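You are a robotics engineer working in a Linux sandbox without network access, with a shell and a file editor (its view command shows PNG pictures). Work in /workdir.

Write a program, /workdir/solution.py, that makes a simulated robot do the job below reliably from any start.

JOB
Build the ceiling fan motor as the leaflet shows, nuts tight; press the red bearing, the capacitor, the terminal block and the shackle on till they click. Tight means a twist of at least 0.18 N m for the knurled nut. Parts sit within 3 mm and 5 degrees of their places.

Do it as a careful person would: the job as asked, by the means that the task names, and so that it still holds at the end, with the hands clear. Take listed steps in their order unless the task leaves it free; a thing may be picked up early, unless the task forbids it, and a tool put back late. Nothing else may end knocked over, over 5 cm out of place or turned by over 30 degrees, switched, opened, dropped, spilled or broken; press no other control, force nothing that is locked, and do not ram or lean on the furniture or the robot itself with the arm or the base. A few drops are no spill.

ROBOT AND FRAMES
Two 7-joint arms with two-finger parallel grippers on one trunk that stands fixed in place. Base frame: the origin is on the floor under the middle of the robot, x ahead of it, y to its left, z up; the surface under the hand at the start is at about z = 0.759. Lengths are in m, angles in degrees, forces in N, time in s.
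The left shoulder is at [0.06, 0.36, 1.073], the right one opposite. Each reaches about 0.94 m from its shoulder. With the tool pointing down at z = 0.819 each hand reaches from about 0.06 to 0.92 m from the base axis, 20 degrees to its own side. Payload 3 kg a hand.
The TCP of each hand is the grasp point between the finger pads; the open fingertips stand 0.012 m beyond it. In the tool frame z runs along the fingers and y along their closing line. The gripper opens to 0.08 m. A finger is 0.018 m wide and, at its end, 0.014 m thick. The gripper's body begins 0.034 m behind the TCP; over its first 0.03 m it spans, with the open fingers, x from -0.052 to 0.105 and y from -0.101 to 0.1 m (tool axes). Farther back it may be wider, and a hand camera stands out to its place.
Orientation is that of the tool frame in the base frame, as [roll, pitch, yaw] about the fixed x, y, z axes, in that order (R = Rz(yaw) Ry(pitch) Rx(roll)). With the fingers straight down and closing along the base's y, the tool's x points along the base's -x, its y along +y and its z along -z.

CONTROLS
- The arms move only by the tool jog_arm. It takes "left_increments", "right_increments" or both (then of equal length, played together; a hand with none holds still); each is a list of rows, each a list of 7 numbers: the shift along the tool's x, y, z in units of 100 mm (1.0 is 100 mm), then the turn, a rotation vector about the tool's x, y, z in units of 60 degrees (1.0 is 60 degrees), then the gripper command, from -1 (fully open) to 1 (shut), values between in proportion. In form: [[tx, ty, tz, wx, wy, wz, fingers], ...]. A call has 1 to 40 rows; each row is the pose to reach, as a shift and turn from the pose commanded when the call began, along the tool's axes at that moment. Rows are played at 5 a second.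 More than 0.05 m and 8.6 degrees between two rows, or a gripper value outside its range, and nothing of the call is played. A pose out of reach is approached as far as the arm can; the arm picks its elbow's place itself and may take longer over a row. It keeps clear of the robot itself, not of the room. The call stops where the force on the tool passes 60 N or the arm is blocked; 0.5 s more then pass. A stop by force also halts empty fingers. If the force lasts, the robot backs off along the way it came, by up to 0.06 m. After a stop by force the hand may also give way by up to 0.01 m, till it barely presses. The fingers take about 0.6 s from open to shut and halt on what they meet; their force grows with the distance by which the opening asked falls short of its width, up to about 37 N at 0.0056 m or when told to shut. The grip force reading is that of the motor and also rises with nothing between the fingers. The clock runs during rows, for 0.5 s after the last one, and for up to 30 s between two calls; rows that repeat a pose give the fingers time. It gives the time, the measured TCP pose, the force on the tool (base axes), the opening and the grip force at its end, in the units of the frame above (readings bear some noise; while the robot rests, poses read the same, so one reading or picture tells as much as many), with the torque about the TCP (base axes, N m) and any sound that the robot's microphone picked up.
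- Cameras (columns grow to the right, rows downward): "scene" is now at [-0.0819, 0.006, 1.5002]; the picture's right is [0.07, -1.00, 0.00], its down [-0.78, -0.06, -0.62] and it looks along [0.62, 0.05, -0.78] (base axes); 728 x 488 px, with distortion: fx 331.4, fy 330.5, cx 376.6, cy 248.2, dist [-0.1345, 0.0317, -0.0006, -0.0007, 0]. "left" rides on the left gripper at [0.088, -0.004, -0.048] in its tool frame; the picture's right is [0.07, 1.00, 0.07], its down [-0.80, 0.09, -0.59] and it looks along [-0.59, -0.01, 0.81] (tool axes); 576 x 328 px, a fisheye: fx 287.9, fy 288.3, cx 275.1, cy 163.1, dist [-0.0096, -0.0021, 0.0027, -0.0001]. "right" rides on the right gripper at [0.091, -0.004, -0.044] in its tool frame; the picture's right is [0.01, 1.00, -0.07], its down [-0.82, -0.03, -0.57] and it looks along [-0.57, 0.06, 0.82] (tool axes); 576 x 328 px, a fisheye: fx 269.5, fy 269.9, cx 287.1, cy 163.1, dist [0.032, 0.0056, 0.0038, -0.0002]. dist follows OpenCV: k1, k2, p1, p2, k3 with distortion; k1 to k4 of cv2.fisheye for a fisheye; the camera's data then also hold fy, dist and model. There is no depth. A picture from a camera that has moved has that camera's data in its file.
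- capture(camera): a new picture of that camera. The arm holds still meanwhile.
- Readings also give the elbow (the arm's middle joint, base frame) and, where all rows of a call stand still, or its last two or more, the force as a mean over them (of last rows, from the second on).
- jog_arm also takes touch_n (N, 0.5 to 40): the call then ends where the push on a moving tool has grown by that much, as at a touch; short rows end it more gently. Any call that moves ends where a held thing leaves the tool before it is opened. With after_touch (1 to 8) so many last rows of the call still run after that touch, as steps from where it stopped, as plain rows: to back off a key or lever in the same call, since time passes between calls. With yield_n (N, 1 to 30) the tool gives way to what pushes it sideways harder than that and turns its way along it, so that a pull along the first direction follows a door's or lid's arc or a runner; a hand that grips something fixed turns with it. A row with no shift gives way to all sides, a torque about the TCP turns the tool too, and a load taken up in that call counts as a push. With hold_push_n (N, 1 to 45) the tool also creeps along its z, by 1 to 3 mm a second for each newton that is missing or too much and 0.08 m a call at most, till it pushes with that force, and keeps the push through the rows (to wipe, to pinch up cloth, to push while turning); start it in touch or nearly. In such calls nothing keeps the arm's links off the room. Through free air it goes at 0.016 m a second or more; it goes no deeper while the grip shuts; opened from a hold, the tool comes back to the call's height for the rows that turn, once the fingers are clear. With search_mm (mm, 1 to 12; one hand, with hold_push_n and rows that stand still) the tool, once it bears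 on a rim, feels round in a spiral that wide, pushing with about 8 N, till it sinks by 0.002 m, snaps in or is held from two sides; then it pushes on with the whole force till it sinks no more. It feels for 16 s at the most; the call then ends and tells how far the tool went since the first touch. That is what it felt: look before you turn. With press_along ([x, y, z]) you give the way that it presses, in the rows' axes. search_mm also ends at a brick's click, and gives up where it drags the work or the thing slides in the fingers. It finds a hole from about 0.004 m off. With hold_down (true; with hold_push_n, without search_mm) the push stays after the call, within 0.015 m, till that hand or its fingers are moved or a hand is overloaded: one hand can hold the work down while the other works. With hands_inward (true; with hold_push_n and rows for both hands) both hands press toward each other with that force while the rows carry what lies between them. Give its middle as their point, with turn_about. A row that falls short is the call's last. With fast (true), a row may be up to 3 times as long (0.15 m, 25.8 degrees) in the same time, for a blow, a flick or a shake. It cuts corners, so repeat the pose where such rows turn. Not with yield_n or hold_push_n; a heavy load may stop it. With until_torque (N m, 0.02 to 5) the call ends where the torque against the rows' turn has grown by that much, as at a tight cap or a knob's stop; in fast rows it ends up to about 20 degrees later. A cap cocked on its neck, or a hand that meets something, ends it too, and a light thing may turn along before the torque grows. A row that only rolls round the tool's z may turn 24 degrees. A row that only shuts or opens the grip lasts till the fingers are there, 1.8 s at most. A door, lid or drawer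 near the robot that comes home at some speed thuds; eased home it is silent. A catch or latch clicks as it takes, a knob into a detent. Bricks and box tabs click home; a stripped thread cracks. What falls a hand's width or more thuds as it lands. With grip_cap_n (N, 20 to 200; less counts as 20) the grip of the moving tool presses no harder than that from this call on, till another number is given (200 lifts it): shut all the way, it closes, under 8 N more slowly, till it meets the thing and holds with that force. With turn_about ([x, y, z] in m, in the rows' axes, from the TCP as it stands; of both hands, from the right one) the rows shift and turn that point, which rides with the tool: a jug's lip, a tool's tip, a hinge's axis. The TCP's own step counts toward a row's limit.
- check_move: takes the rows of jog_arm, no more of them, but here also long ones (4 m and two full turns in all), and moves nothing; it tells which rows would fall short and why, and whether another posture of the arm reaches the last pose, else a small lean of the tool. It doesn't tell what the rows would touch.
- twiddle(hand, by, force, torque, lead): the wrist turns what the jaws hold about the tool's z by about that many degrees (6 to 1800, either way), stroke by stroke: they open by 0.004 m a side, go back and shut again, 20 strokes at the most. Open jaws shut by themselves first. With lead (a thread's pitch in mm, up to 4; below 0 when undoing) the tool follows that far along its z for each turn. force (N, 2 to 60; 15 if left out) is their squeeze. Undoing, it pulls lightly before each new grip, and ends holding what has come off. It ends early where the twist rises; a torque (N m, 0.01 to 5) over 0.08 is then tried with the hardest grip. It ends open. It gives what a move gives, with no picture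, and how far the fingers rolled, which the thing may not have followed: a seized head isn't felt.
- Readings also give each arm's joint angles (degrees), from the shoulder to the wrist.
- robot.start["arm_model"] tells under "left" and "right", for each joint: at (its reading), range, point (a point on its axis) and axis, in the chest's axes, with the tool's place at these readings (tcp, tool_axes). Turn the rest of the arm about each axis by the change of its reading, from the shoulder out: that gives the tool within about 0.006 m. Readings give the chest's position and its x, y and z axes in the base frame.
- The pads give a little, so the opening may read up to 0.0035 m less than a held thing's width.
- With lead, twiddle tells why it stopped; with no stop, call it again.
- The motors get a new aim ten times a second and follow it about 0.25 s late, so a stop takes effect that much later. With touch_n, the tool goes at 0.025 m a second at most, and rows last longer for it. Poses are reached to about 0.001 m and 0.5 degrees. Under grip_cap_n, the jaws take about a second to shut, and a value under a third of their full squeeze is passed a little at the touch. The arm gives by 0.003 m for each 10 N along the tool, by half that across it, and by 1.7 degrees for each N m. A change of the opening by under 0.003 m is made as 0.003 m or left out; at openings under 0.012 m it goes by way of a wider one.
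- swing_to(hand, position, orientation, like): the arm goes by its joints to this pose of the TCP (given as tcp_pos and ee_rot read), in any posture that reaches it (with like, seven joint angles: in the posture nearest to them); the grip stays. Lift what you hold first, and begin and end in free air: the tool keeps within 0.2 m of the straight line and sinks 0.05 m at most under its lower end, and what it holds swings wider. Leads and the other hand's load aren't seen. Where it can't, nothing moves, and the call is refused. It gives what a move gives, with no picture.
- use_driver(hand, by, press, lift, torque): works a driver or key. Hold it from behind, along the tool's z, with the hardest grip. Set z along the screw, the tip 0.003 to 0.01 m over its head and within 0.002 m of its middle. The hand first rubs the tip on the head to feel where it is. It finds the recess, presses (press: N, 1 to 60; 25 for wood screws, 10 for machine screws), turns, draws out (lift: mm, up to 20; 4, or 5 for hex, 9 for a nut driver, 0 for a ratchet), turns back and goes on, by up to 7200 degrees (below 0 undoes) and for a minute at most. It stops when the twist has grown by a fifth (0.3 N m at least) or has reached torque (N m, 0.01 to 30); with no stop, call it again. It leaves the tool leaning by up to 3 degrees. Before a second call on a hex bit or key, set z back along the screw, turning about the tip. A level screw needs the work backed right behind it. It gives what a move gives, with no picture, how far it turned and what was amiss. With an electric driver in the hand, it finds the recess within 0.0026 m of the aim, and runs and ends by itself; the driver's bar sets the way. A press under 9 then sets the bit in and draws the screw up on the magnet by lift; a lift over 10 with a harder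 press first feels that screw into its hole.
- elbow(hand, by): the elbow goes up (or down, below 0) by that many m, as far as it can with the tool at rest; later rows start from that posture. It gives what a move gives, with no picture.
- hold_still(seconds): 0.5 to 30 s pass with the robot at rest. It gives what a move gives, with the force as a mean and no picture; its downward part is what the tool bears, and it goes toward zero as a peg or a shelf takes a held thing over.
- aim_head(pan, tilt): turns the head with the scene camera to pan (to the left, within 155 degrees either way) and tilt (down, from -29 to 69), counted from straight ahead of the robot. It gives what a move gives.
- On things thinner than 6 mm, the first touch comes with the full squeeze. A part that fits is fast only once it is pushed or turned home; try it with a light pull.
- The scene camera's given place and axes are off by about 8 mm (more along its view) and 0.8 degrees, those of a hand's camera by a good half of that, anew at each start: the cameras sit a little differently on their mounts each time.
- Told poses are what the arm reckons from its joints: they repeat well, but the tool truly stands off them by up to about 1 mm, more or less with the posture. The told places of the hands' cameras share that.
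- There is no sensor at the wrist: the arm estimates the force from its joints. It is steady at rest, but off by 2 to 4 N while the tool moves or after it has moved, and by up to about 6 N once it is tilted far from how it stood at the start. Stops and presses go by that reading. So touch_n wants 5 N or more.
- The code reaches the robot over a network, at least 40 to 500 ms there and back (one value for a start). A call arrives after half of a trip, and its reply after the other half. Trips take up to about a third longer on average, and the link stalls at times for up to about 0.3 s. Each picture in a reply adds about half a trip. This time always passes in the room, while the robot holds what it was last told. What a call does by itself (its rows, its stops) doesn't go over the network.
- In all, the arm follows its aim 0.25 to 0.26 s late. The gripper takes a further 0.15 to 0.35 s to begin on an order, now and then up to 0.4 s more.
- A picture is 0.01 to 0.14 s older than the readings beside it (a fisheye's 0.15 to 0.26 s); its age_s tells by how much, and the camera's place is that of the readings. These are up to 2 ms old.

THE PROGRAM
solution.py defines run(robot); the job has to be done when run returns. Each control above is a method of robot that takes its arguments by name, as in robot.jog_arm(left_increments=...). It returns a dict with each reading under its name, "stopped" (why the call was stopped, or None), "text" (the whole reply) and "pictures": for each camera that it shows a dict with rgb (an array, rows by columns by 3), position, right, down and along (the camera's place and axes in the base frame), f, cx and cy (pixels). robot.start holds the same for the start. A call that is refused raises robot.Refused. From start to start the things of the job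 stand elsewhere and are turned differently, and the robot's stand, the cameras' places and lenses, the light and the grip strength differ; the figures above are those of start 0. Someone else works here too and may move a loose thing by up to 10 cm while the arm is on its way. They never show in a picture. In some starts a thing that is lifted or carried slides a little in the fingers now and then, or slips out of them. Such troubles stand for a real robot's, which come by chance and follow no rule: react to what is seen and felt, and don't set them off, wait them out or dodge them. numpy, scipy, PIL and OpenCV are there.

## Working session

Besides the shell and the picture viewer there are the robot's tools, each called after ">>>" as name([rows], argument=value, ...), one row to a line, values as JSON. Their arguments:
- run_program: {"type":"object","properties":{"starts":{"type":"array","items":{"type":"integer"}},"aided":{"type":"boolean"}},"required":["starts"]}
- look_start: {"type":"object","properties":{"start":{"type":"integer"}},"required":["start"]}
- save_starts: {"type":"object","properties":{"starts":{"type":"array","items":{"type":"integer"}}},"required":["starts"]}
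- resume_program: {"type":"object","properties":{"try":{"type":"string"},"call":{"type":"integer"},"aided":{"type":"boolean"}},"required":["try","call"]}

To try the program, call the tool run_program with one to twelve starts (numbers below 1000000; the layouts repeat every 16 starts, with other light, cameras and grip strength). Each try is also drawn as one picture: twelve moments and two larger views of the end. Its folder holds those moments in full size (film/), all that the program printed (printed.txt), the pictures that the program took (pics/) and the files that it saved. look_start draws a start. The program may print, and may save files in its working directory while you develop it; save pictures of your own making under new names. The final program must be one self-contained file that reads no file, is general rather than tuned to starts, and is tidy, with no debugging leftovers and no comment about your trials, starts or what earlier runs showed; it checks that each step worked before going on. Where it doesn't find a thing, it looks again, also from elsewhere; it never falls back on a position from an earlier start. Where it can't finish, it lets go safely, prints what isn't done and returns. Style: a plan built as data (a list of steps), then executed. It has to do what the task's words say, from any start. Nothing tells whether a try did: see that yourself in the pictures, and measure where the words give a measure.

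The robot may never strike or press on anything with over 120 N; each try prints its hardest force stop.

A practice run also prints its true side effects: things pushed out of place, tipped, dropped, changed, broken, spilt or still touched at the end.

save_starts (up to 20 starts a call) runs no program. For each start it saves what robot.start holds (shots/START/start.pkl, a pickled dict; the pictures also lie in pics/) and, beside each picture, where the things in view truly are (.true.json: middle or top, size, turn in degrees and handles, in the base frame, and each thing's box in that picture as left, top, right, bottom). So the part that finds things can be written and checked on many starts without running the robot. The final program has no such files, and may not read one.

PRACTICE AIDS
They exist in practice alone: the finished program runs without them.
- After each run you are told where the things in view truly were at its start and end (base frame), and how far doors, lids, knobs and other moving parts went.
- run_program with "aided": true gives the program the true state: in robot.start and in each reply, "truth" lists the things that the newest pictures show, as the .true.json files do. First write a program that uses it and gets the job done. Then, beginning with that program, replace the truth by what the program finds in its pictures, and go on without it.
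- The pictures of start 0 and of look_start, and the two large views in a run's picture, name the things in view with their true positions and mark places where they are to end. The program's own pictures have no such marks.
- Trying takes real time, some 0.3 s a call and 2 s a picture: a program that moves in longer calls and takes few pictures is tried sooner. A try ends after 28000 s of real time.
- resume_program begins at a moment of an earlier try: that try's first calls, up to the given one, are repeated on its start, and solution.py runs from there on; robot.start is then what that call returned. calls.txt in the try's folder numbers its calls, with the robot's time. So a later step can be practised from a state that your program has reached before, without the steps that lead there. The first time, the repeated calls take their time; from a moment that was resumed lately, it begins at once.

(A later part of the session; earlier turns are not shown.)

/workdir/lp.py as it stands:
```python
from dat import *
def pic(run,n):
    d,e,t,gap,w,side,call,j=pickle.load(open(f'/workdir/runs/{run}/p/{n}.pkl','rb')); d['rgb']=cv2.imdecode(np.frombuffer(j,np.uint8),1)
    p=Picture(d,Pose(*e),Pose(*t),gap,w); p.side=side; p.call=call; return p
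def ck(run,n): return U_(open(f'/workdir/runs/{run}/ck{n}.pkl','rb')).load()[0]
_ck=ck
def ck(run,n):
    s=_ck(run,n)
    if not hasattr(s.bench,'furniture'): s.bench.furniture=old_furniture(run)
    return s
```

>>> run_program(starts=[99,100,101,102,103,104,105,106,107,108,109,110])

```text
start 99: the program ran to its end; ended at 2250 s after 1276 calls; force stops 0; side effects: none; picture: runs/052_start99/film.png
truly, at the start (base frame, m): rotor ring middle [0.589, -0.202, 0.769], turned -87.0 degrees; rewound stator middle [0.601, -0.373, 0.821], turned -87.0 degrees; brass spacer middle [0.472, -0.272, 0.767], turned -87.0 degrees; blue sealed bearing middle [0.469, -0.217, 0.766], turned -87.0 degrees; upper motor cover middle [0.425, 0.361, 0.781], turned 157.0 degrees; red fibre washer middle [0.54, 0.214, 0.771], turned 180.0 degrees; red fibre washer middle [0.542, 0.168, 0.771], turned 177.0 degrees; red fibre washer middle [0.489, 0.216, 0.771], turned -9.0 degrees; red fibre washer middle [0.491, 0.167, 0.771], turned 180.0 degrees; black nylon collar middle [0.348, -0.41, 0.764], turned 162.0 degrees; capacitor carrier middle [0.396, -0.216, 0.78], turned -87.0 degrees; red sealed bearing middle [0.466, -0.157, 0.766], turned -87.0 degrees; knurled nut middle [0.416, 0.196, 0.773], turned -62.0 degrees; knurled nut middle [0.319, 0.11, 0.764], turned -59.0 degrees; knurled nut middle [0.319, 0.204, 0.773], turned -155.0 degrees; knurled nut middle [0.356, 0.143, 0.773], turned 31.0 degrees
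truly, at the end (base frame, m): rewound stator middle [0.462, 0.004, 0.84], turned -85.0 degrees; upper motor cover middle [0.461, 0.004, 0.824], turned -177.0 degrees; red fibre washer middle [0.4, -0.065, 0.812], turned -158.0 degrees; red fibre washer middle [0.523, 0.072, 0.812], turned 48.0 degrees; red fibre washer middle [0.529, -0.058, 0.812], turned -27.0 degrees; red fibre washer middle [0.393, 0.065, 0.812], turned 130.0 degrees; black nylon collar middle [0.462, 0.004, 0.85], turned -176.0 degrees; capacitor carrier middle [0.462, 0.005, 0.868], turned -88.0 degrees; knurled nut middle [0.53, -0.058, 0.824], turned -72.0 degrees; knurled nut middle [0.4, -0.064, 0.824], turned -105.0 degrees; knurled nut middle [0.393, 0.066, 0.824], turned 125.0 degrees; knurled nut middle [0.523, 0.072, 0.824], turned -10.0 degrees; can capacitor middle [0.462, -0.031, 0.885], turned -15.0 degrees; terminal block middle [0.46, 0.043, 0.871], turned 93.0 degrees; hanging shackle middle [0.462, 0.004, 0.907], turned -87.0 degrees; wound stator middle [0.675, 0.385, 0.894], turned 135.0 degrees
lay in the rotor ring: the rotor ring is too heavy to be carried level
put on nut 1: the nut seems to have moved
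The motor is built.
sounds 173:snap 1066:snap 1153:snap 1253:snap | notes ['42:NOTE height -0.43 (-3.9 3.2 7.9) ', '77:NOTE height 0.18 (-3.2 -2.6 7.6) ', '198:NOTE spread 1.50 11.40 26.50 -7.50'] | maxF 34 pics 237 cpu 233

start 100: the program ran to its end; ended at 2399 s after 1443 calls; force stops 0; side effects: none; picture: runs/052_start100/film.png
truly, at the start (base frame, m): rotor ring middle [0.59, -0.154, 0.776], turned -91.0 degrees; rewound stator middle [0.59, -0.325, 0.828], turned -91.0 degrees; brass spacer middle [0.469, -0.214, 0.773], turned -91.0 degrees; blue sealed bearing middle [0.47, -0.159, 0.773], turned -91.0 degrees; upper motor cover middle [0.469, 0.431, 0.787], turned 66.0 degrees; red fibre washer middle [0.568, 0.255, 0.778], turned 179.0 degrees; red fibre washer middle [0.567, 0.206, 0.778], turned 179.0 degrees; red fibre washer middle [0.521, 0.259, 0.778], turned 167.0 degrees; red fibre washer middle [0.524, 0.205, 0.778], turned -15.0 degrees; black nylon collar middle [0.426, -0.297, 0.775], turned -26.0 degrees; capacitor carrier middle [0.397, -0.153, 0.786], turned -91.0 degrees; red sealed bearing middle [0.472, -0.099, 0.773], turned -91.0 degrees; knurled nut middle [0.444, 0.259, 0.78], turned -102.0 degrees; knurled nut middle [0.471, 0.19, 0.78], turned 110.0 degrees; knurled nut middle [0.348, 0.13, 0.77], turned -99.0 degrees; knurled nut middle [0.402, 0.244, 0.78], turned 107.0 degrees
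truly, at the end (base frame, m): rewound stator middle [0.48, 0.06, 0.846], turned -93.0 degrees; upper motor cover middle [0.48, 0.06, 0.83], turned 87.0 degrees; red fibre washer middle [0.54, -0.009, 0.818], turned 117.0 degrees; red fibre washer middle [0.549, 0.121, 0.818], turned 36.0 degrees; red fibre washer middle [0.418, 0.129, 0.818], turned 112.0 degrees; red fibre washer middle [0.411, -0.001, 0.818], turned -159.0 degrees; black nylon collar middle [0.48, 0.06, 0.856], turned -26.0 degrees; capacitor carrier middle [0.48, 0.06, 0.874], turned -94.0 degrees; knurled nut middle [0.411, 0.0, 0.831], turned -166.0 degrees; knurled nut middle [0.419, 0.129, 0.831], turned -63.0 degrees; knurled nut middle [0.541, -0.009, 0.831], turned -97.0 degrees; knurled nut middle [0.549, 0.121, 0.831], turned 6.0 degrees; can capacitor middle [0.478, 0.024, 0.891], turned 61.0 degrees; terminal block middle [0.482, 0.098, 0.877], turned -93.0 degrees; hanging shackle middle [0.48, 0.06, 0.914], turned -93.0 degrees; wound stator middle [0.722, 0.425, 0.9], turned 130.0 degrees
put on nut 2: the left arm did not get through (stopped in row 5 (left hand): the held thing left the tool; the commanded pose is now the measured one)
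press on the terminal block: the terminal block would not come to lie right
The motor is built.
sounds 182:snap 1265:snap 1322:snap 1420:snap | notes ['43:NOTE height -0.21 (-0.4 -0.2 5.4) ', '78:NOTE height 0.08 (-4.9 -3.2 8.0) ', '151:SLID 0.79 (0.0 0.0 1.0) 0.00 0.65', '207:NOTE spread 0.00 11.20 43.50 -6.60', '214:SLID 0.78 (0.0 0.0 1.0) 0.00 0.65', '313:SLID 0.77 (-0.3 0.0 1.0) 0.00 0.69', '411:SLID 0.79 (-3.5 0.0 3.5) 0.00 0.23', '706:SLID 0.54 (-0.1 0.0 0.5) 0.00 0.49', '736:SLID 0.53 (-0.9 0.0 3.4) 0.00 0.10'] | maxF 50 pics 253 cpu 248

start 101: the program ran to its end; ended at 2469 s after 1280 calls; force stops 0; side effects: none; picture: runs/052_start101/film.png
truly, at the start (base frame, m): rotor ring middle [0.674, -0.283, 0.768], turned -90.0 degrees; rewound stator middle [0.676, -0.454, 0.82], turned -90.0 degrees; brass spacer middle [0.554, -0.345, 0.765], turned -90.0 degrees; blue sealed bearing middle [0.554, -0.29, 0.765], turned -90.0 degrees; upper motor cover middle [0.547, 0.272, 0.778], turned 56.0 degrees; red fibre washer middle [0.657, 0.14, 0.768], turned -166.0 degrees; red fibre washer middle [0.657, 0.093, 0.768], turned -166.0 degrees; red fibre washer middle [0.604, 0.136, 0.768], turned -173.0 degrees; red fibre washer middle [0.615, 0.092, 0.768], turned -3.0 degrees; black nylon collar middle [0.497, -0.508, 0.767], turned -103.0 degrees; capacitor carrier middle [0.481, -0.285, 0.778], turned -90.0 degrees; red sealed bearing middle [0.554, -0.23, 0.765], turned -90.0 degrees; knurled nut middle [0.538, 0.129, 0.771], turned -110.0 degrees; knurled nut middle [0.431, 0.051, 0.762], turned 91.0 degrees; knurled nut middle [0.425, 0.13, 0.762], turned 76.0 degrees; knurled nut middle [0.427, -0.033, 0.762], turned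 93.0 degrees
truly, at the end (base frame, m): rewound stator middle [0.56, -0.071, 0.838], turned -90.0 degrees; upper motor cover middle [0.56, -0.071, 0.823], turned 0.0 degrees; red fibre washer middle [0.625, -0.137, 0.81], turned 168.0 degrees; red fibre washer middle [0.626, -0.007, 0.811], turned -137.0 degrees; red fibre washer middle [0.496, -0.006, 0.811], turned 163.0 degrees; red fibre washer middle [0.495, -0.136, 0.811], turned 16.0 degrees; capacitor carrier middle [0.56, -0.071, 0.866], turned -90.0 degrees; knurled nut middle [0.625, -0.137, 0.823], turned 158.0 degrees; knurled nut middle [0.626, -0.007, 0.823], turned 46.0 degrees; knurled nut middle [0.496, -0.006, 0.823], turned 77.0 degrees; knurled nut middle [0.494, -0.136, 0.823], turned 34.0 degrees; can capacitor middle [0.56, -0.107, 0.884], turned -111.0 degrees; terminal block middle [0.56, -0.033, 0.869], turned -89.0 degrees; hanging shackle middle [0.56, -0.071, 0.906], turned 90.0 degrees; wound stator middle [0.796, 0.298, 0.892], turned 131.0 degrees; motor parts board middle [0.599, -0.366, 0.765], turned -90.0 degrees
The motor is built.
sounds 167:snap 1109:snap 1146:snap 1257:snap | notes ['33:NOTE height -0.84 (-1.5 2.8 7.0) ', '71:NOTE height -0.12 (-1.7 -2.3 8.1) ', '193:NOTE spread 0.00 11.20 41.80 -4.60', '200:SLID 0.70 (-0.1 0.0 0.0) 1.06 0.61'] | maxF 38 pics 222 cpu 215

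start 102: the program ran to its end; ended at 2671 s after 1278 calls; force stops 0; side effects: none; picture: runs/052_start102/film.png
truly, at the start (base frame, m): rotor ring middle [0.56, -0.183, 0.774], turned -85.0 degrees; rewound stator middle [0.579, -0.353, 0.826], turned -85.0 degrees; brass spacer middle [0.447, -0.257, 0.772], turned -85.0 degrees; blue sealed bearing middle [0.441, -0.202, 0.771], turned -85.0 degrees; upper motor cover middle [0.343, 0.379, 0.785], turned 120.0 degrees; red fibre washer middle [0.484, 0.224, 0.775], turned 166.0 degrees; red fibre washer middle [0.49, 0.177, 0.775], turned -13.0 degrees; red fibre washer middle [0.444, 0.218, 0.775], turned -175.0 degrees; red fibre washer middle [0.45, 0.171, 0.775], turned 17.0 degrees; black nylon collar middle [0.327, -0.316, 0.771], turned 7.0 degrees; capacitor carrier middle [0.368, -0.204, 0.785], turned -85.0 degrees; red sealed bearing middle [0.436, -0.142, 0.771], turned -85.0 degrees; knurled nut middle [0.27, 0.22, 0.769], turned 117.0 degrees; knurled nut middle [0.368, 0.239, 0.778], turned 91.0 degrees; knurled nut middle [0.288, 0.026, 0.769], turned 180.0 degrees; knurled nut middle [0.312, 0.171, 0.778], turned -163.0 degrees
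truly, at the end (base frame, m): rewound stator middle [0.425, 0.02, 0.845], turned -83.0 degrees; upper motor cover middle [0.425, 0.019, 0.829], turned 95.0 degrees; red fibre washer middle [0.484, 0.09, 0.817], turned 15.0 degrees; red fibre washer middle [0.496, -0.039, 0.817], turned -54.0 degrees; red fibre washer middle [0.355, 0.078, 0.817], turned -34.0 degrees; black nylon collar middle [0.425, 0.02, 0.855], turned 40.0 degrees; capacitor carrier middle [0.425, 0.02, 0.872], turned -86.0 degrees; knurled nut middle [0.484, 0.091, 0.829], turned 116.0 degrees; knurled nut middle [0.495, -0.039, 0.829], turned 70.0 degrees; knurled nut middle [0.366, -0.051, 0.829], turned 38.0 degrees; knurled nut middle [0.354, 0.079, 0.829], turned 132.0 degrees; can capacitor middle [0.428, -0.015, 0.89], turned -76.0 degrees; terminal block middle [0.422, 0.058, 0.876], turned 95.0 degrees; hanging shackle middle [0.425, 0.02, 0.912], turned 95.0 degrees; wound stator middle [0.625, 0.407, 0.898], turned 137.0 degrees; motor parts board middle [0.493, -0.272, 0.771], turned -85.0 degrees
The motor is built.
sounds 173:snap 1100:snap 1157:snap 1255:snap | notes ['42:NOTE height -0.70 (-3.4 4.0 9.4) ', '80:NOTE height 0.28 (-3.9 0.5 8.0) ', '198:NOTE spread 0.00 11.00 25.90 -4.60', '645:SLID 0.68 (-0.2 0.0 0.4) 0.00 0.68'] | maxF 21 pics 232 cpu 198

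start 103: the program ran to its end; ended at 2070 s after 1250 calls; force stops 0; side effects: none; picture: runs/052_start103/film.png
truly, at the start (base frame, m): rotor ring middle [0.555, -0.267, 0.767], turned -93.0 degrees; rewound stator middle [0.551, -0.438, 0.819], turned -93.0 degrees; brass spacer middle [0.433, -0.325, 0.765], turned -93.0 degrees; blue sealed bearing middle [0.435, -0.27, 0.764], turned -93.0 degrees; upper motor cover middle [0.434, 0.312, 0.779], turned 158.0 degrees; red fibre washer middle [0.519, 0.158, 0.769], turned -23.0 degrees; red fibre washer middle [0.516, 0.111, 0.769], turned -156.0 degrees; red fibre washer middle [0.48, 0.164, 0.769], turned 175.0 degrees; red fibre washer middle [0.476, 0.118, 0.769], turned 175.0 degrees; black nylon collar middle [0.324, -0.468, 0.766], turned -120.0 degrees; capacitor carrier middle [0.362, -0.262, 0.778], turned -93.0 degrees; red sealed bearing middle [0.438, -0.21, 0.764], turned -93.0 degrees; knurled nut middle [0.395, 0.17, 0.771], turned -49.0 degrees; knurled nut middle [0.404, 0.123, 0.771], turned 113.0 degrees; knurled nut middle [0.332, 0.188, 0.771], turned -41.0 degrees; knurled nut middle [0.321, 0.112, 0.771], turned -112.0 degrees
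truly, at the end (base frame, m): rewound stator middle [0.449, -0.048, 0.838], turned -93.0 degrees; upper motor cover middle [0.449, -0.049, 0.822], turned 177.0 degrees; red fibre washer middle [0.518, 0.012, 0.81], turned -130.0 degrees; red fibre washer middle [0.51, -0.117, 0.81], turned 153.0 degrees; red fibre washer middle [0.38, -0.11, 0.81], turned -156.0 degrees; red fibre washer middle [0.388, 0.02, 0.81], turned 103.0 degrees; black nylon collar middle [0.45, -0.048, 0.848], turned -126.0 degrees; capacitor carrier middle [0.45, -0.048, 0.866], turned -94.0 degrees; knurled nut middle [0.38, -0.109, 0.823], turned -103.0 degrees; knurled nut middle [0.518, 0.012, 0.822], turned 32.0 degrees; knurled nut middle [0.388, 0.02, 0.822], turned -135.0 degrees; knurled nut middle [0.51, -0.117, 0.823], turned -113.0 degrees; can capacitor middle [0.447, -0.084, 0.883], turned -106.0 degrees; terminal block middle [0.453, -0.011, 0.869], turned -93.0 degrees; hanging shackle middle [0.449, -0.048, 0.905], turned 87.0 degrees; wound stator middle [0.7, 0.308, 0.892], turned 129.0 degrees
The motor is built.
sounds 169:snap 1052:snap 1115:snap 1227:snap | notes ['39:NOTE height 0.26 (-0.7 1.4 7.1) ', '76:NOTE height 0.01 (-2.4 -0.4 7.8) ', '195:NOTE spread 0.00 11.00 38.10 -3.60', '536:SLID 0.57 (0.0 0.0 0.5) 0.00 0.53'] | maxF 45 pics 224 cpu 193

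start 104: the program ran to its end; ended at 2261 s after 1204 calls; force stops 0; side effects: none; picture: runs/052_start104/film.png
truly, at the start (base frame, m): rotor ring middle [0.549, -0.151, 0.771], turned -91.0 degrees; rewound stator middle [0.551, -0.322, 0.823], turned -91.0 degrees; brass spacer middle [0.429, -0.213, 0.768], turned -91.0 degrees; blue sealed bearing middle [0.429, -0.158, 0.768], turned -91.0 degrees; upper motor cover middle [0.447, 0.432, 0.782], turned -113.0 degrees; red fibre washer middle [0.521, 0.258, 0.772], turned 173.0 degrees; red fibre washer middle [0.516, 0.211, 0.772], turned -171.0 degrees; red fibre washer middle [0.479, 0.26, 0.772], turned 173.0 degrees; red fibre washer middle [0.475, 0.22, 0.772], turned 2.0 degrees; black nylon collar middle [0.313, -0.292, 0.77], turned -11.0 degrees; capacitor carrier middle [0.356, -0.153, 0.781], turned -91.0 degrees; red sealed bearing middle [0.43, -0.098, 0.768], turned -91.0 degrees; knurled nut middle [0.307, 0.215, 0.765], turned 98.0 degrees; knurled nut middle [0.384, 0.224, 0.774], turned -155.0 degrees; knurled nut middle [0.299, 0.098, 0.765], turned -27.0 degrees; knurled nut middle [0.341, 0.211, 0.774], turned -11.0 degrees
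truly, at the end (base frame, m): rewound stator middle [0.436, 0.062, 0.841], turned -90.0 degrees; upper motor cover middle [0.436, 0.062, 0.825], turned -90.0 degrees; red fibre washer middle [0.501, -0.002, 0.813], turned 153.0 degrees; red fibre washer middle [0.371, 0.127, 0.813], turned 136.0 degrees; red fibre washer middle [0.501, 0.128, 0.813], turned 169.0 degrees; red fibre washer middle [0.371, -0.003, 0.813], turned -3.0 degrees; black nylon collar middle [0.436, 0.063, 0.851], turned -9.0 degrees; capacitor carrier middle [0.436, 0.063, 0.869], turned -90.0 degrees; knurled nut middle [0.501, 0.127, 0.826], turned 33.0 degrees; knurled nut middle [0.371, 0.127, 0.826], turned -149.0 degrees; knurled nut middle [0.501, -0.003, 0.826], turned -110.0 degrees; knurled nut middle [0.371, -0.003, 0.826], turned -92.0 degrees; can capacitor middle [0.436, 0.026, 0.887], turned 53.0 degrees; terminal block middle [0.436, 0.101, 0.872], turned 91.0 degrees; hanging shackle middle [0.436, 0.062, 0.909], turned -91.0 degrees; wound stator middle [0.674, 0.429, 0.895], turned 131.0 degrees
The motor is built.
sounds 174:snap 1038:snap 1093:snap 1180:snap | notes ['39:NOTE height -0.03 (-0.7 1.1 10.1) ', '76:NOTE height -0.25 (-1.3 -0.4 4.1) ', '207:NOTE spread 0.00 11.00 26.00 -3.00', '502:SLID 0.47 (-0.6 0.0 1.4) 0.00 0.40', '524:missing nut [np.float64(0.12709866987401', '989:SLID 0.79 (-0.1 0.0 0.5) 0.00 0.78'] | maxF 39 pics 224 cpu 194

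start 105: the program ran to its end; ended at 2187 s after 1247 calls; force stops 0; side effects: none; picture: runs/052_start105/film.png
truly, at the start (base frame, m): rotor ring middle [0.598, -0.232, 0.785], turned -96.0 degrees; rewound stator middle [0.584, -0.403, 0.837], turned -96.0 degrees; brass spacer middle [0.472, -0.283, 0.783], turned -96.0 degrees; blue sealed bearing middle [0.478, -0.228, 0.782], turned -96.0 degrees; upper motor cover middle [0.56, 0.339, 0.797], turned -144.0 degrees; red fibre washer middle [0.626, 0.172, 0.787], turned 141.0 degrees; red fibre washer middle [0.614, 0.126, 0.787], turned 145.0 degrees; red fibre washer middle [0.576, 0.178, 0.787], turned -177.0 degrees; red fibre washer middle [0.572, 0.133, 0.787], turned -179.0 degrees; black nylon collar middle [0.449, -0.461, 0.784], turned 114.0 degrees; capacitor carrier middle [0.406, -0.216, 0.796], turned -96.0 degrees; red sealed bearing middle [0.484, -0.168, 0.782], turned -96.0 degrees; knurled nut middle [0.519, 0.196, 0.789], turned -10.0 degrees; knurled nut middle [0.502, 0.143, 0.789], turned -22.0 degrees; knurled nut middle [0.424, 0.225, 0.789], turned 74.0 degrees; knurled nut middle [0.379, 0.049, 0.78], turned 178.0 degrees
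truly, at the end (base frame, m): rewound stator middle [0.505, -0.009, 0.856], turned -97.0 degrees; upper motor cover middle [0.504, -0.008, 0.84], turned -96.0 degrees; red fibre washer middle [0.562, -0.08, 0.828], turned 123.0 degrees; red fibre washer middle [0.433, -0.066, 0.828], turned 165.0 degrees; red fibre washer middle [0.447, 0.063, 0.828], turned 140.0 degrees; red fibre washer middle [0.576, 0.049, 0.828], turned 177.0 degrees; capacitor carrier middle [0.505, -0.008, 0.883], turned -97.0 degrees; knurled nut middle [0.433, -0.067, 0.84], turned -13.0 degrees; knurled nut middle [0.576, 0.049, 0.84], turned -118.0 degrees; knurled nut middle [0.562, -0.081, 0.84], turned 40.0 degrees; knurled nut middle [0.447, 0.063, 0.84], turned 122.0 degrees; can capacitor middle [0.5, -0.044, 0.901], turned -60.0 degrees; terminal block middle [0.509, 0.03, 0.886], turned -96.0 degrees; hanging shackle middle [0.505, -0.009, 0.923], turned -96.0 degrees; wound stator middle [0.776, 0.334, 0.909], turned 125.0 degrees; motor parts board middle [0.515, -0.307, 0.782], turned -96.0 degrees
The motor is built.
sounds 167:snap 1059:snap 1123:snap 1224:snap | notes ['39:NOTE height -0.48 (-1.4 0.2 6.6) ', '77:NOTE height -0.35 (-0.3 0.6 6.1) ', '192:NOTE spread 0.00 11.30 27.50 -3.20', '199:SLID 0.77 (0.0 0.0 1.0) 0.00 0.71', '299:SLID 0.80 (-0.1 0.0 0.5) 0.00 0.79'] | maxF 34 pics 220 cpu 189

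start 106: the program ran to its end; ended at 951 s after 584 calls; force stops 0; side effects: none; picture: runs/052_start106/film.png
truly, at the start (base frame, m): rotor ring middle [0.551, -0.125, 0.785], turned -84.0 degrees; rewound stator middle [0.572, -0.294, 0.837], turned -84.0 degrees; brass spacer middle [0.438, -0.2, 0.783], turned -84.0 degrees; blue sealed bearing middle [0.433, -0.145, 0.782], turned -84.0 degrees; upper motor cover middle [0.36, 0.444, 0.797], turned 87.0 degrees; red fibre washer middle [0.484, 0.284, 0.787], turned 173.0 degrees; red fibre washer middle [0.482, 0.236, 0.787], turned 4.0 degrees; red fibre washer middle [0.437, 0.275, 0.787], turned 165.0 degrees; red fibre washer middle [0.439, 0.226, 0.787], turned -179.0 degrees; black nylon collar middle [0.375, -0.339, 0.784], turned 12.0 degrees; capacitor carrier middle [0.359, -0.148, 0.796], turned -84.0 degrees; red sealed bearing middle [0.426, -0.085, 0.782], turned -84.0 degrees; knurled nut middle [0.339, 0.279, 0.789], turned -12.0 degrees; knurled nut middle [0.374, 0.233, 0.789], turned -30.0 degrees; knurled nut middle [0.255, 0.258, 0.78], turned 47.0 degrees; knurled nut middle [0.317, 0.211, 0.789], turned 117.0 degrees
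truly, at the end (base frame, m): rewound stator middle [0.415, 0.074, 0.856], turned -84.0 degrees; upper motor cover middle [0.414, 0.074, 0.84], turned 96.0 degrees; red fibre washer middle [0.486, 0.017, 0.828], turned 135.0 degrees; red fibre washer middle [0.587, 0.177, 0.769], turned -108.0 degrees; red fibre washer middle [0.344, 0.132, 0.828], turned 121.0 degrees; red fibre washer middle [0.441, 0.226, 0.787], turned -179.0 degrees; black nylon collar middle [0.375, -0.339, 0.784], turned 12.0 degrees; capacitor carrier middle [0.359, -0.148, 0.796], turned -84.0 degrees; knurled nut middle [0.341, 0.278, 0.789], turned -11.0 degrees; knurled nut middle [0.376, 0.233, 0.789], turned -30.0 degrees; knurled nut middle [0.255, 0.258, 0.78], turned 47.0 degrees; knurled nut middle [0.319, 0.21, 0.789], turned 117.0 degrees; can capacitor middle [0.355, -0.369, 0.791], turned 62.0 degrees; terminal block middle [0.332, -0.311, 0.787], turned -80.0 degrees; hanging shackle middle [0.452, -0.247, 0.79], turned 91.0 degrees; wound stator middle [0.609, 0.466, 0.91], turned 137.0 degrees
put on washer 3: the washer has shifted in the fingers
put on washer 3: the washer seems to have moved
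put on washer 3: the washer seems to have moved
put on washer 3: there is no way to grip the washer
put on washer 3: there is no way to grip the washer
put on washer 3: the fingers missed the washer
put on washer 3: the fingers missed the washer
put on washer 3: the left arm did not get through (stopped in row 10 (left hand): the held thing left the tool; the commanded pose is now the measured one)
Not done: put on washer 3; put on washer 4; put on nut 1; put on nut 2; put on nut 3; put on nut 4; tighten the nuts; slide on the collar; slide on the carrier; press on the terminal block; press on the capacitor; set the carrier straight; press on the shackle; see that the carrier is still straight
sounds 171:snap | notes ['38:NOTE height -0.58 (-4.4 -1.6 6.1) ', '76:NOTE height -0.69 (-4.8 -0.8 5.7) ', '196:NOTE spread 0.00 11.10 37.00 -6.20'] | maxF 20 pics 127 cpu 568

start 107: the program ran to its end; ended at 2231 s after 1332 calls; force stops 0; side effects: none; picture: runs/052_start107/film.png
truly, at the start (base frame, m): rotor ring middle [0.691, -0.207, 0.778], turned -95.0 degrees; rewound stator middle [0.677, -0.378, 0.83], turned -95.0 degrees; brass spacer middle [0.565, -0.258, 0.776], turned -95.0 degrees; blue sealed bearing middle [0.571, -0.204, 0.775], turned -95.0 degrees; upper motor cover middle [0.597, 0.475, 0.79], turned -72.0 degrees; red fibre washer middle [0.688, 0.219, 0.78], turned -44.0 degrees; red fibre washer middle [0.688, 0.167, 0.78], turned -28.0 degrees; red fibre washer middle [0.644, 0.222, 0.78], turned -178.0 degrees; red fibre washer middle [0.642, 0.178, 0.78], turned 11.0 degrees; black nylon collar middle [0.458, -0.405, 0.777], turned 136.0 degrees; capacitor carrier middle [0.498, -0.192, 0.789], turned -95.0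 degrees; red sealed bearing middle [0.576, -0.144, 0.775], turned -95.0 degrees; knurled nut middle [0.481, 0.259, 0.782], turned -24.0 degrees; knurled nut middle [0.566, 0.164, 0.782], turned -170.0 degrees; knurled nut middle [0.496, 0.18, 0.782], turned 81.0 degrees; knurled nut middle [0.471, 0.097, 0.773], turned -103.0 degrees
truly, at the end (base frame, m): rewound stator middle [0.598, 0.014, 0.849], turned -97.0 degrees; upper motor cover middle [0.598, 0.014, 0.833], turned -96.0 degrees; red fibre washer middle [0.669, 0.072, 0.821], turned -13.0 degrees; red fibre washer middle [0.655, -0.058, 0.821], turned -47.0 degrees; red fibre washer middle [0.526, -0.044, 0.821], turned -162.0 degrees; red fibre washer middle [0.54, 0.086, 0.821], turned -29.0 degrees; black nylon collar middle [0.597, 0.014, 0.859], turned 149.0 degrees; capacitor carrier middle [0.597, 0.014, 0.876], turned -95.0 degrees; knurled nut middle [0.655, -0.058, 0.833], turned -120.0 degrees; knurled nut middle [0.526, -0.044, 0.833], turned 93.0 degrees; knurled nut middle [0.54, 0.086, 0.833], turned 89.0 degrees; knurled nut middle [0.669, 0.072, 0.833], turned 179.0 degrees; can capacitor middle [0.594, -0.021, 0.894], turned 40.0 degrees; terminal block middle [0.601, 0.052, 0.879], turned -94.0 degrees; hanging shackle middle [0.598, 0.014, 0.916], turned -95.0 degrees; wound stator middle [0.865, 0.36, 0.902], turned 126.0 degrees
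The motor is built.
sounds 177:snap 1094:snap 1150:snap 1271:snap | notes ['39:NOTE height 0.71 (-2.4 1.9 7.6) ', '74:NOTE height 2.01 (-1.4 -0.3 6.3) ', '203:NOTE spread 0.00 11.10 40.30 -2.70', '275:SLID 0.64 (0.0 0.0 0.5) 0.00 0.64', '307:SLID 0.73 (0.0 0.0 1.0) 0.00 0.63', '658:SLID 0.61 (0.0 0.0 2.0) 0.00 0.16'] | maxF 42 pics 226 cpu 208

start 108: the program ran to its end; ended at 2166 s after 1323 calls; force stops 0; side effects: none; picture: runs/052_start108/film.png
truly, at the start (base frame, m): rotor ring middle [0.54, -0.202, 0.784], turned -91.0 degrees; rewound stator middle [0.541, -0.373, 0.836], turned -91.0 degrees; brass spacer middle [0.419, -0.263, 0.782], turned -91.0 degrees; blue sealed bearing middle [0.42, -0.208, 0.781], turned -91.0 degrees; upper motor cover middle [0.406, 0.404, 0.795], turned -130.0 degrees; red fibre washer middle [0.527, 0.232, 0.785], turned 29.0 degrees; red fibre washer middle [0.526, 0.184, 0.785], turned 179.0 degrees; red fibre washer middle [0.475, 0.231, 0.785], turned 179.0 degrees; red fibre washer middle [0.476, 0.184, 0.785], turned -170.0 degrees; black nylon collar middle [0.371, -0.465, 0.779], turned -165.0 degrees; capacitor carrier middle [0.347, -0.202, 0.795], turned -91.0 degrees; red sealed bearing middle [0.421, -0.148, 0.781], turned -91.0 degrees; knurled nut middle [0.4, 0.25, 0.788], turned 72.0 degrees; knurled nut middle [0.418, 0.175, 0.788], turned 77.0 degrees; knurled nut middle [0.303, 0.172, 0.788], turned -74.0 degrees; knurled nut middle [0.342, 0.257, 0.788], turned 53.0 degrees
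truly, at the end (base frame, m): rewound stator middle [0.429, 0.012, 0.855], turned -91.0 degrees; upper motor cover middle [0.428, 0.012, 0.839], turned 179.0 degrees; red fibre washer middle [0.366, 0.079, 0.827], turned -18.0 degrees; red fibre washer middle [0.492, -0.055, 0.827], turned -74.0 degrees; red fibre washer middle [0.362, -0.051, 0.827], turned -153.0 degrees; red fibre washer middle [0.495, 0.076, 0.827], turned -164.0 degrees; capacitor carrier middle [0.429, 0.012, 0.882], turned -91.0 degrees; knurled nut middle [0.362, -0.051, 0.839], turned 41.0 degrees; knurled nut middle [0.365, 0.079, 0.839], turned 8.0 degrees; knurled nut middle [0.492, -0.055, 0.839], turned -143.0 degrees; knurled nut middle [0.495, 0.075, 0.839], turned -33.0 degrees; can capacitor middle [0.428, -0.024, 0.9], turned 26.0 degrees; terminal block middle [0.43, 0.05, 0.885], turned 88.0 degrees; hanging shackle middle [0.429, 0.012, 0.922], turned -91.0 degrees; wound stator middle [0.669, 0.378, 0.908], turned 130.0 degrees; motor parts board middle [0.464, -0.284, 0.781], turned -91.0 degrees
press in the red bearing: the red bearing seems to have moved
The motor is built.
sounds 198:snap 1127:snap 1203:snap 1300:snap | notes ['39:NOTE height -0.20 (-3.1 -0.6 5.9) ', '78:NOTE height 0.46 (-2.3 -4.0 7.5) ', '224:NOTE spread 0.00 11.10 30.20 -3.30', '329:SLID 0.79 (-0.1 0.0 0.5) 0.00 0.78', '458:SLID 0.68 (0.0 0.0 0.5) 0.00 0.64'] | maxF 40 pics 231 cpu 187

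start 109: the program ran to its end; ended at 604 s after 405 calls; force stops 1, the hardest at 60 N; side effects: none; picture: runs/052_start109/film.png
truly, at the start (base frame, m): rotor ring middle [0.564, -0.187, 0.78], turned -87.0 degrees; rewound stator middle [0.576, -0.358, 0.832], turned -87.0 degrees; brass spacer middle [0.447, -0.256, 0.778], turned -87.0 degrees; blue sealed bearing middle [0.445, -0.201, 0.777], turned -87.0 degrees; upper motor cover middle [0.4, 0.368, 0.791], turned -82.0 degrees; red fibre washer middle [0.509, 0.232, 0.78], turned 179.0 degrees; red fibre washer middle [0.511, 0.189, 0.78], turned -19.0 degrees; red fibre washer middle [0.464, 0.229, 0.78], turned -8.0 degrees; red fibre washer middle [0.457, 0.187, 0.78], turned -29.0 degrees; black nylon collar middle [0.47, -0.433, 0.779], turned -144.0 degrees; capacitor carrier middle [0.372, -0.2, 0.791], turned -87.0 degrees; red sealed bearing middle [0.442, -0.141, 0.777], turned -87.0 degrees; knurled nut middle [0.392, 0.222, 0.783], turned -108.0 degrees; knurled nut middle [0.298, 0.102, 0.775], turned 172.0 degrees; knurled nut middle [0.314, 0.234, 0.783], turned -177.0 degrees; knurled nut middle [0.305, 0.02, 0.775], turned 102.0 degrees
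truly, at the end (base frame, m): rotor ring middle [0.44, 0.019, 0.815], turned -86.0 degrees; rewound stator middle [0.576, -0.357, 0.832], turned -87.0 degrees; brass spacer middle [0.447, -0.256, 0.778], turned -87.0 degrees; blue sealed bearing middle [0.445, -0.201, 0.777], turned -87.0 degrees; upper motor cover middle [0.4, 0.368, 0.791], turned -82.0 degrees; red fibre washer middle [0.509, 0.232, 0.78], turned 179.0 degrees; red fibre washer middle [0.511, 0.189, 0.78], turned -19.0 degrees; red fibre washer middle [0.464, 0.229, 0.78], turned -8.0 degrees; red fibre washer middle [0.457, 0.187, 0.78], turned -29.0 degrees; black nylon collar middle [0.47, -0.433, 0.779], turned -144.0 degrees; capacitor carrier middle [0.372, -0.2, 0.791], turned -87.0 degrees; red sealed bearing middle [0.439, 0.019, 0.795], turned -88.0 degrees; knurled nut middle [0.392, 0.222, 0.783], turned -108.0 degrees; knurled nut middle [0.298, 0.102, 0.775], turned 172.0 degrees; knurled nut middle [0.314, 0.234, 0.783], turned -177.0 degrees; knurled nut middle [0.305, 0.02, 0.775], turned 102.0 degrees
stand the stator in the bearing: the right arm did not get through (stopped in row 5 (right hand): the held thing left the tool; the commanded pose is now the measured one)
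stand the stator in the bearing: the fingers missed the stator
stand the stator in the bearing: the fingers missed the stator
stand the stator in the bearing: the fingers missed the stator
stand the stator in the bearing: the fingers missed the stator
stand the stator in the bearing: the fingers missed the stator
stand the stator in the bearing: the fingers missed the stator
stand the stator in the bearing: the fingers missed the stator
Not done: stand the stator in the bearing; slide on the brass spacer; slide on the blue bearing; put on the upper cover; put on washer 1; put on washer 2; put on washer 3; put on washer 4; put on nut 1; put on nut 2; put on nut 3; put on nut 4; tighten the nuts; slide on the collar; slide on the carrier; press on the terminal block; press on the capacitor; set the carrier straight; press on the shackle; see that the carrier is still straight
sounds 177:snap | notes ['43:NOTE height 0.63 (-2.8 2.9 6.2) ', '78:NOTE height 0.19 (-2.9 -1.1 8.1) ', '202:NOTE spread 0.00 11.30 29.40 -5.70'] | maxF 45 pics 82 cpu 94

start 110: the program ran to its end; ended at 2303 s after 1336 calls; force stops 0; side effects: none; picture: runs/052_start110/film.png
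truly, at the start (base frame, m): rotor ring middle [0.637, -0.185, 0.782], turned -84.0 degrees; rewound stator middle [0.658, -0.354, 0.834], turned -84.0 degrees; brass spacer middle [0.524, -0.26, 0.779], turned -84.0 degrees; blue sealed bearing middle [0.518, -0.205, 0.779], turned -84.0 degrees; upper motor cover middle [0.438, 0.441, 0.792], turned -23.0 degrees; red fibre washer middle [0.577, 0.22, 0.782], turned 1.0 degrees; red fibre washer middle [0.585, 0.174, 0.782], turned -173.0 degrees; red fibre washer middle [0.534, 0.219, 0.782], turned 15.0 degrees; red fibre washer middle [0.532, 0.164, 0.782], turned -149.0 degrees; black nylon collar middle [0.555, -0.415, 0.781], turned 31.0 degrees; capacitor carrier middle [0.445, -0.208, 0.792], turned -84.0 degrees; red sealed bearing middle [0.512, -0.145, 0.779], turned -84.0 degrees; knurled nut middle [0.378, 0.151, 0.785], turned 174.0 degrees; knurled nut middle [0.448, 0.134, 0.785], turned -38.0 degrees; knurled nut middle [0.365, 0.011, 0.776], turned -175.0 degrees; knurled nut middle [0.499, 0.197, 0.785], turned -118.0 degrees
truly, at the end (base frame, m): rewound stator middle [0.501, 0.016, 0.853], turned -86.0 degrees; upper motor cover middle [0.501, 0.016, 0.837], turned 5.0 degrees; red fibre washer middle [0.43, 0.076, 0.825], turned -66.0 degrees; red fibre washer middle [0.571, -0.043, 0.825], turned 143.0 degrees; red fibre washer middle [0.441, -0.054, 0.825], turned 29.0 degrees; red fibre washer middle [0.56, 0.086, 0.825], turned -156.0 degrees; black nylon collar middle [0.501, 0.016, 0.863], turned 33.0 degrees; capacitor carrier middle [0.501, 0.017, 0.88], turned -84.0 degrees; knurled nut middle [0.43, 0.076, 0.837], turned 111.0 degrees; knurled nut middle [0.441, -0.054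, 0.837], turned -77.0 degrees; knurled nut middle [0.56, 0.086, 0.837], turned 178.0 degrees; knurled nut middle [0.57, -0.044, 0.837], turned 156.0 degrees; can capacitor middle [0.504, -0.019, 0.898], turned 152.0 degrees; terminal block middle [0.497, 0.055, 0.883], turned -84.0 degrees; hanging shackle middle [0.501, 0.016, 0.92], turned -86.0 degrees; wound stator middle [0.695, 0.406, 0.906], turned 137.0 degrees
press on the capacitor: the right arm did not get through (stopped in row 18 (right hand): the held thing left the tool; the commanded pose is now the measured one)
press on the shackle: the shackle seems to have moved
The motor is built.
sounds 172:snap 1077:snap 1193:snap 1313:snap | notes ['39:NOTE height -0.09 (-1.9 -0.1 8.2) ', '74:NOTE height 0.20 (-1.2 0.4 7.3) ', '197:NOTE spread 0.20 11.20 23.80 -5.00', '473:SLID 0.49 (0.0 0.0 0.5) 0.00 0.48', '631:SLID 0.48 (-0.8 0.0 2.9) 0.00 0.01', '1183:SLID 0.89 (0.0 0.0 0.5) 0.00 0.84'] | maxF 47 pics 238 cpu 237
```

```bash
cd /workdir; cat sec.sh; cat lg.sh; cat pv.py; sh sec.sh 052_start109 4 70
```

```text
# sec.sh run fromstep [lines]: compact log after a step
W=${W:-150} sh /workdir/lg.sh $1 | awk "/==== done $2 /{f=1;next} f" | grep -vE "hover|looks| at \(|in hand|guide |  *motor 0" | sed 's/ q \[\[.*//; s/TRUE d/T/; s/terminal //; s/ change.*//' | awk '{k=$4; if(k=="lower"||k=="press"){n++; if(n>3){last=$0; next}} else {if(n>3) print "  ..." n " " last; n=0} print}' | head -${3:-40}
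# lg.sh [run] : compact log
r=${1:-$(ls runs | tail -1)}; grep -v "  stopped stopped in row.*changed by as much" /workdir/runs/$r/log.txt | sed 's/  */ /g' | cut -c1-${W:-170}
# pv.py run cols n1 n2 ...   whole pictures
from lp import *
import sys
sheet([cv2.putText(pic(sys.argv[1],int(n)).rgb.copy(),n,(5,20),0,.6,(255,255,0),1) for n in sys.argv[3:]],int(sys.argv[2]))
```

```bash
cd /workdir && cat src/i_hold.py
```

```text
# ------------------------------------------------------------------------- taking and carrying

LIGHT_TOUCH, FIRM_TOUCH = 7, 20  # newtons
CATCH = 0.5 * MM  # a hole finds its pin from this far off


class Hold:
    """A part in the fingers. pose is the part's pose in the tool frame."""

    def __init__(self, shop, part, transfer):
        self.shop, self.part, self.arm, self.grasp = shop, part, transfer.arm, transfer.grasp
        self.opening = transfer.opening
        self.pose = self.grasp.shut.inverse()
        self.looks = self.origin = None

    def take(self, pictures):
        """Goes over the part, makes sure that it is still there, and grips it."""
        shop, arm, part, grasp = self.shop, self.arm, self.part, self.grasp
        tool = part.pose @ grasp.tool
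        above = (shop.bench.relief().depth(tool.apply(finger_points(0)), 6).max() + 8 * MM) * Z
        shop.travel(arm, tool.shifted(above), self.opening)
        picture, blockers = arm.look(), shop.bench.blockers(part.middle, part)
        own = [p for p in (*pictures, picture) if np.array_equal(p.focal, picture.focal)]
        pose = fit(part.shape, part.pose, own, SLIDE, COARSE[2:], blockers)
        score = match(part.shape, fit(part.shape, pose, [picture], SLIDE, FINE, blockers), [picture], blockers=blockers)[0]
        log("hover", score, pose.pos - part.pose.pos, pose.yaw - part.pose.yaw, fit(part.shape, pose, [picture], SLIDE, FINE, blockers).pos - pose.pos)  # DEV
        if score > 0.4 * part.shape.least:
            part.pose, tool = pose, pose @ grasp.tool
        elif np.linalg.norm(part.middle - part.missed_at) > 3 * MM:
            part.missed_at = part.middle
            raise Trouble(f"the {part.shape.name} seems to have moved")
        arm.settle(tool.shifted(above), within=0.7 * MM)
        arm.move(tool.shifted(-3 * MM * Z * grasp.grounded), (1 if grasp.grounded else 3) * MM, touch_n=LIGHT_TOUCH)
        arrived = arm.pose.near(tool, 2.5 * MM, 2) or not arm.stopped
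        log("  down", arm.pose.pos - tool.pos, arm.force * MM, arm.stopped and "touch")  # DEV
        if arrived and grasp.grounded:
            openings = list(np.arange(grasp.width - 2 * MM, self.opening, 3.5 * MM)[::-1]) + [grasp.width - 2 * MM] * 3
            arm.follow([arm.pose.shifted(0.2 * MM * Z)] * len(openings), openings)
            log("  shut", arm.pose.pos - tool.pos, arm.force * MM, arm.gap / MM, arm.squeeze)  # DEV
        if arrived and part.shape is not WASHER:
            arm.grip(0)
        elif arrived and not grasp.grounded:  # a harder grip would ride up over a washer's thin edge
            arm.grip(grasp.width - 4.5 * MM)
        log("gripped", arrived, arm.gap / MM, grasp.width / MM, arm.pose.pos - tool.pos, arm.squeeze)  # DEV
        if not (arrived and self.firm):
            arm.grip(self.opening)
            arm.move(tool.shifted(above), 10 * MM)
            raise Trouble(f"the fingers missed the {part.shape.name}")
        self.pose = self.pose.shifted(arm.pose.local(tool.pos) * (1, 0, 1))
        self.origin, self.looks = part.pose, arm.look().in_frame(arm.pose)
        part.lose()

    @property
    def firm(self):
        return -self.grasp.play < self.arm.gap - self.grasp.width < 2.5 * MM and self.arm.squeeze > 4

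    @property
    def where(self):
        """The part's pose in the base frame."""
        return self.arm.pose @ self.pose

    def tool_for(self, pose):
        return pose @ self.pose.inverse()

    def check(self, picture):
        """Takes note if a picture shows that the part has slid down or turned in the fingers."""
        slip = find_slip(self.part.shape, self.pose, self.looks, picture.in_frame(picture.tool))
        if not slip:
            raise Trouble(f"the {self.part.shape.name} has shifted in the fingers")
        self.pose = slip @ self.pose

    def carry(self, pose):
        """Lifts the part gently and brings it to a pose."""
        if self.arm.move(self.arm.aim.shifted(8 * MM * Z), 3 * MM) and self.firm:
            self.shop.travel(self.arm, self.tool_for(pose), hold=self)
        if not self.firm:
            raise Trouble(f"the {self.part.shape.name} slipped out")

    def lower(self, pose, touch=LIGHT_TOUCH):
        """Moves the part to a pose until it meets something; gives how far above the pose it then is."""
        self.arm.move(self.tool_for(pose), 1.5 * MM, touch_n=touch)
        log("lower", touch, self.where.pos - pose.pos, "F", self.arm.force * MM, self.arm.heard)  # DEV
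        return (self.where.pos - pose.pos)[2]

    def feel_in(self, seat, touch, enough):
        """Lowers the part; where it meets a rim, tries the likeliest places nearby. Tells whether it got that low."""
        lever = self.part.shape.radius * np.radians(1)
        spread = (0.7 * MM, 0.7 * MM, max(0.4 * MM, 0.4 * lever) * bool(self.part.shape.period))
        doubt = np.random.default_rng(0).standard_t(4, (3000, 3)) * spread
        guesses, level = doubt, np.inf
        aim = seat
        for _ in range(20):
            short = self.lower(aim, touch)
            log("  at", self.where.pos - seat.pos)  # DEV
            if short < enough or not self.firm:
                return short < enough
            tried = np.array([*((self.where.pos + aim.pos) / 2 - seat.pos)[:2], wrap(aim.yaw - seat.yaw) * lever])
            if short < level - 4 * MM:
                guesses, level = doubt + tried / 2, short
            guesses = guesses[np.linalg.norm(guesses - tried, axis=1) > CATCH]
            x, y, arc = guesses[KDTree(guesses).query_ball_point(guesses[:300], CATCH, return_length=True).argmax()]
            aim = seat.shifted(np.array([x, y, 0])).turned(turn(Z, arc / lever))
            clear = self.tool_for(aim.shifted((short + 2.5 * MM) * Z))
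            self.arm.follow([self.arm.aim.at_height(clear.pos[2])] * 2 + [clear] * 2)
        return False

    def let_go(self):
        """Takes the push off, opens, and draws the fingers up clear of the part."""
        arm = self.arm
        for _ in range(5):
            arm.move(arm.pose.shifted(0.3 * MM * Z), 2 * MM)
            log("  unload", arm.force * MM, self.where.pos)  # DEV
            if arm.force[2] < 3:
                break
        self.part.pose, self.part.last_seen = self.where, self.where.pos
        arm.grip(self.grasp.width + 7 * MM)
        arm.move(arm.aim.shifted(20 * MM * Z), 7 * MM)

    def put_down(self, pose):
        self.carry(pose.shifted(12 * MM * Z))
        self.lower(pose.shifted(-2 * MM * Z))
        self.let_go()

    def give_back(self):
        """After a failure, puts the part back where it lay, or notes where it fell."""
        try:
            if self.origin and not self.part.pose and self.firm:
                self.put_down(self.origin)
        finally:
            if not self.part.pose:
                self.part.last_seen = self.where.pos


class RingHold(Hold):
    """The rotor ring, held by its wall. Where its weight prises the fingers apart, it is carried hanging."""

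    def take(self, pictures):
        super().take(pictures)
        if not self.part.heavy and self.sags():
            self.part.heavy = True
            self.let_go()
            raise Trouble("the rotor ring is too heavy to be carried level")

    def regrip(self, force):
        arm, before = self.arm, self.arm.pose
        arm.follow([arm.aim] * 2, [self.grasp.width + 7 * MM] * 2, grip_cap_n=force)
        arm.grip(0)
        self.pose = self.pose.shifted(arm.pose.local(before.pos) * (1, 0, 1))

    def sags(self):
        """Tries a short lift with some of the grip held in reserve."""
        arm, start = self.arm, self.arm.aim
        self.regrip(0.8 * arm.squeeze)
        arm.move(start.shifted(3 * MM * Z), 1 * MM)
        level = arm.gap
        arm.move(start.shifted(22 * MM * Z), 3 * MM)
        spread = arm.gap - level
        log("NOTE", "spread", spread / MM, level / MM, arm.squeeze, arm.force[2])  # DEV
        arm.move(start, 3 * MM)
        self.regrip(200)
        log("regripped", arm.squeeze, self.where.pos - self.origin.pos)  # DEV
        return spread > 0.5 * MM

    def check(self, picture):
        if not self.part.heavy:
            super().check(picture)

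    def carry(self, pose):
        """Tips a heavy ring up, and tips it down again just over the pose, where its far edge soon finds support."""
        if not self.part.heavy:
            return super().carry(pose)
        down = tipping(self.tool_for(pose.shifted(-8 * MM * Z)), self.grasp)[::-1]
        if self.arm.follow(tipping(self.arm.aim, self.grasp)):
            super().carry(down[0] @ self.pose)
            if self.arm.follow(down):
                return None
        raise Trouble("the rotor ring could not be tipped")
```

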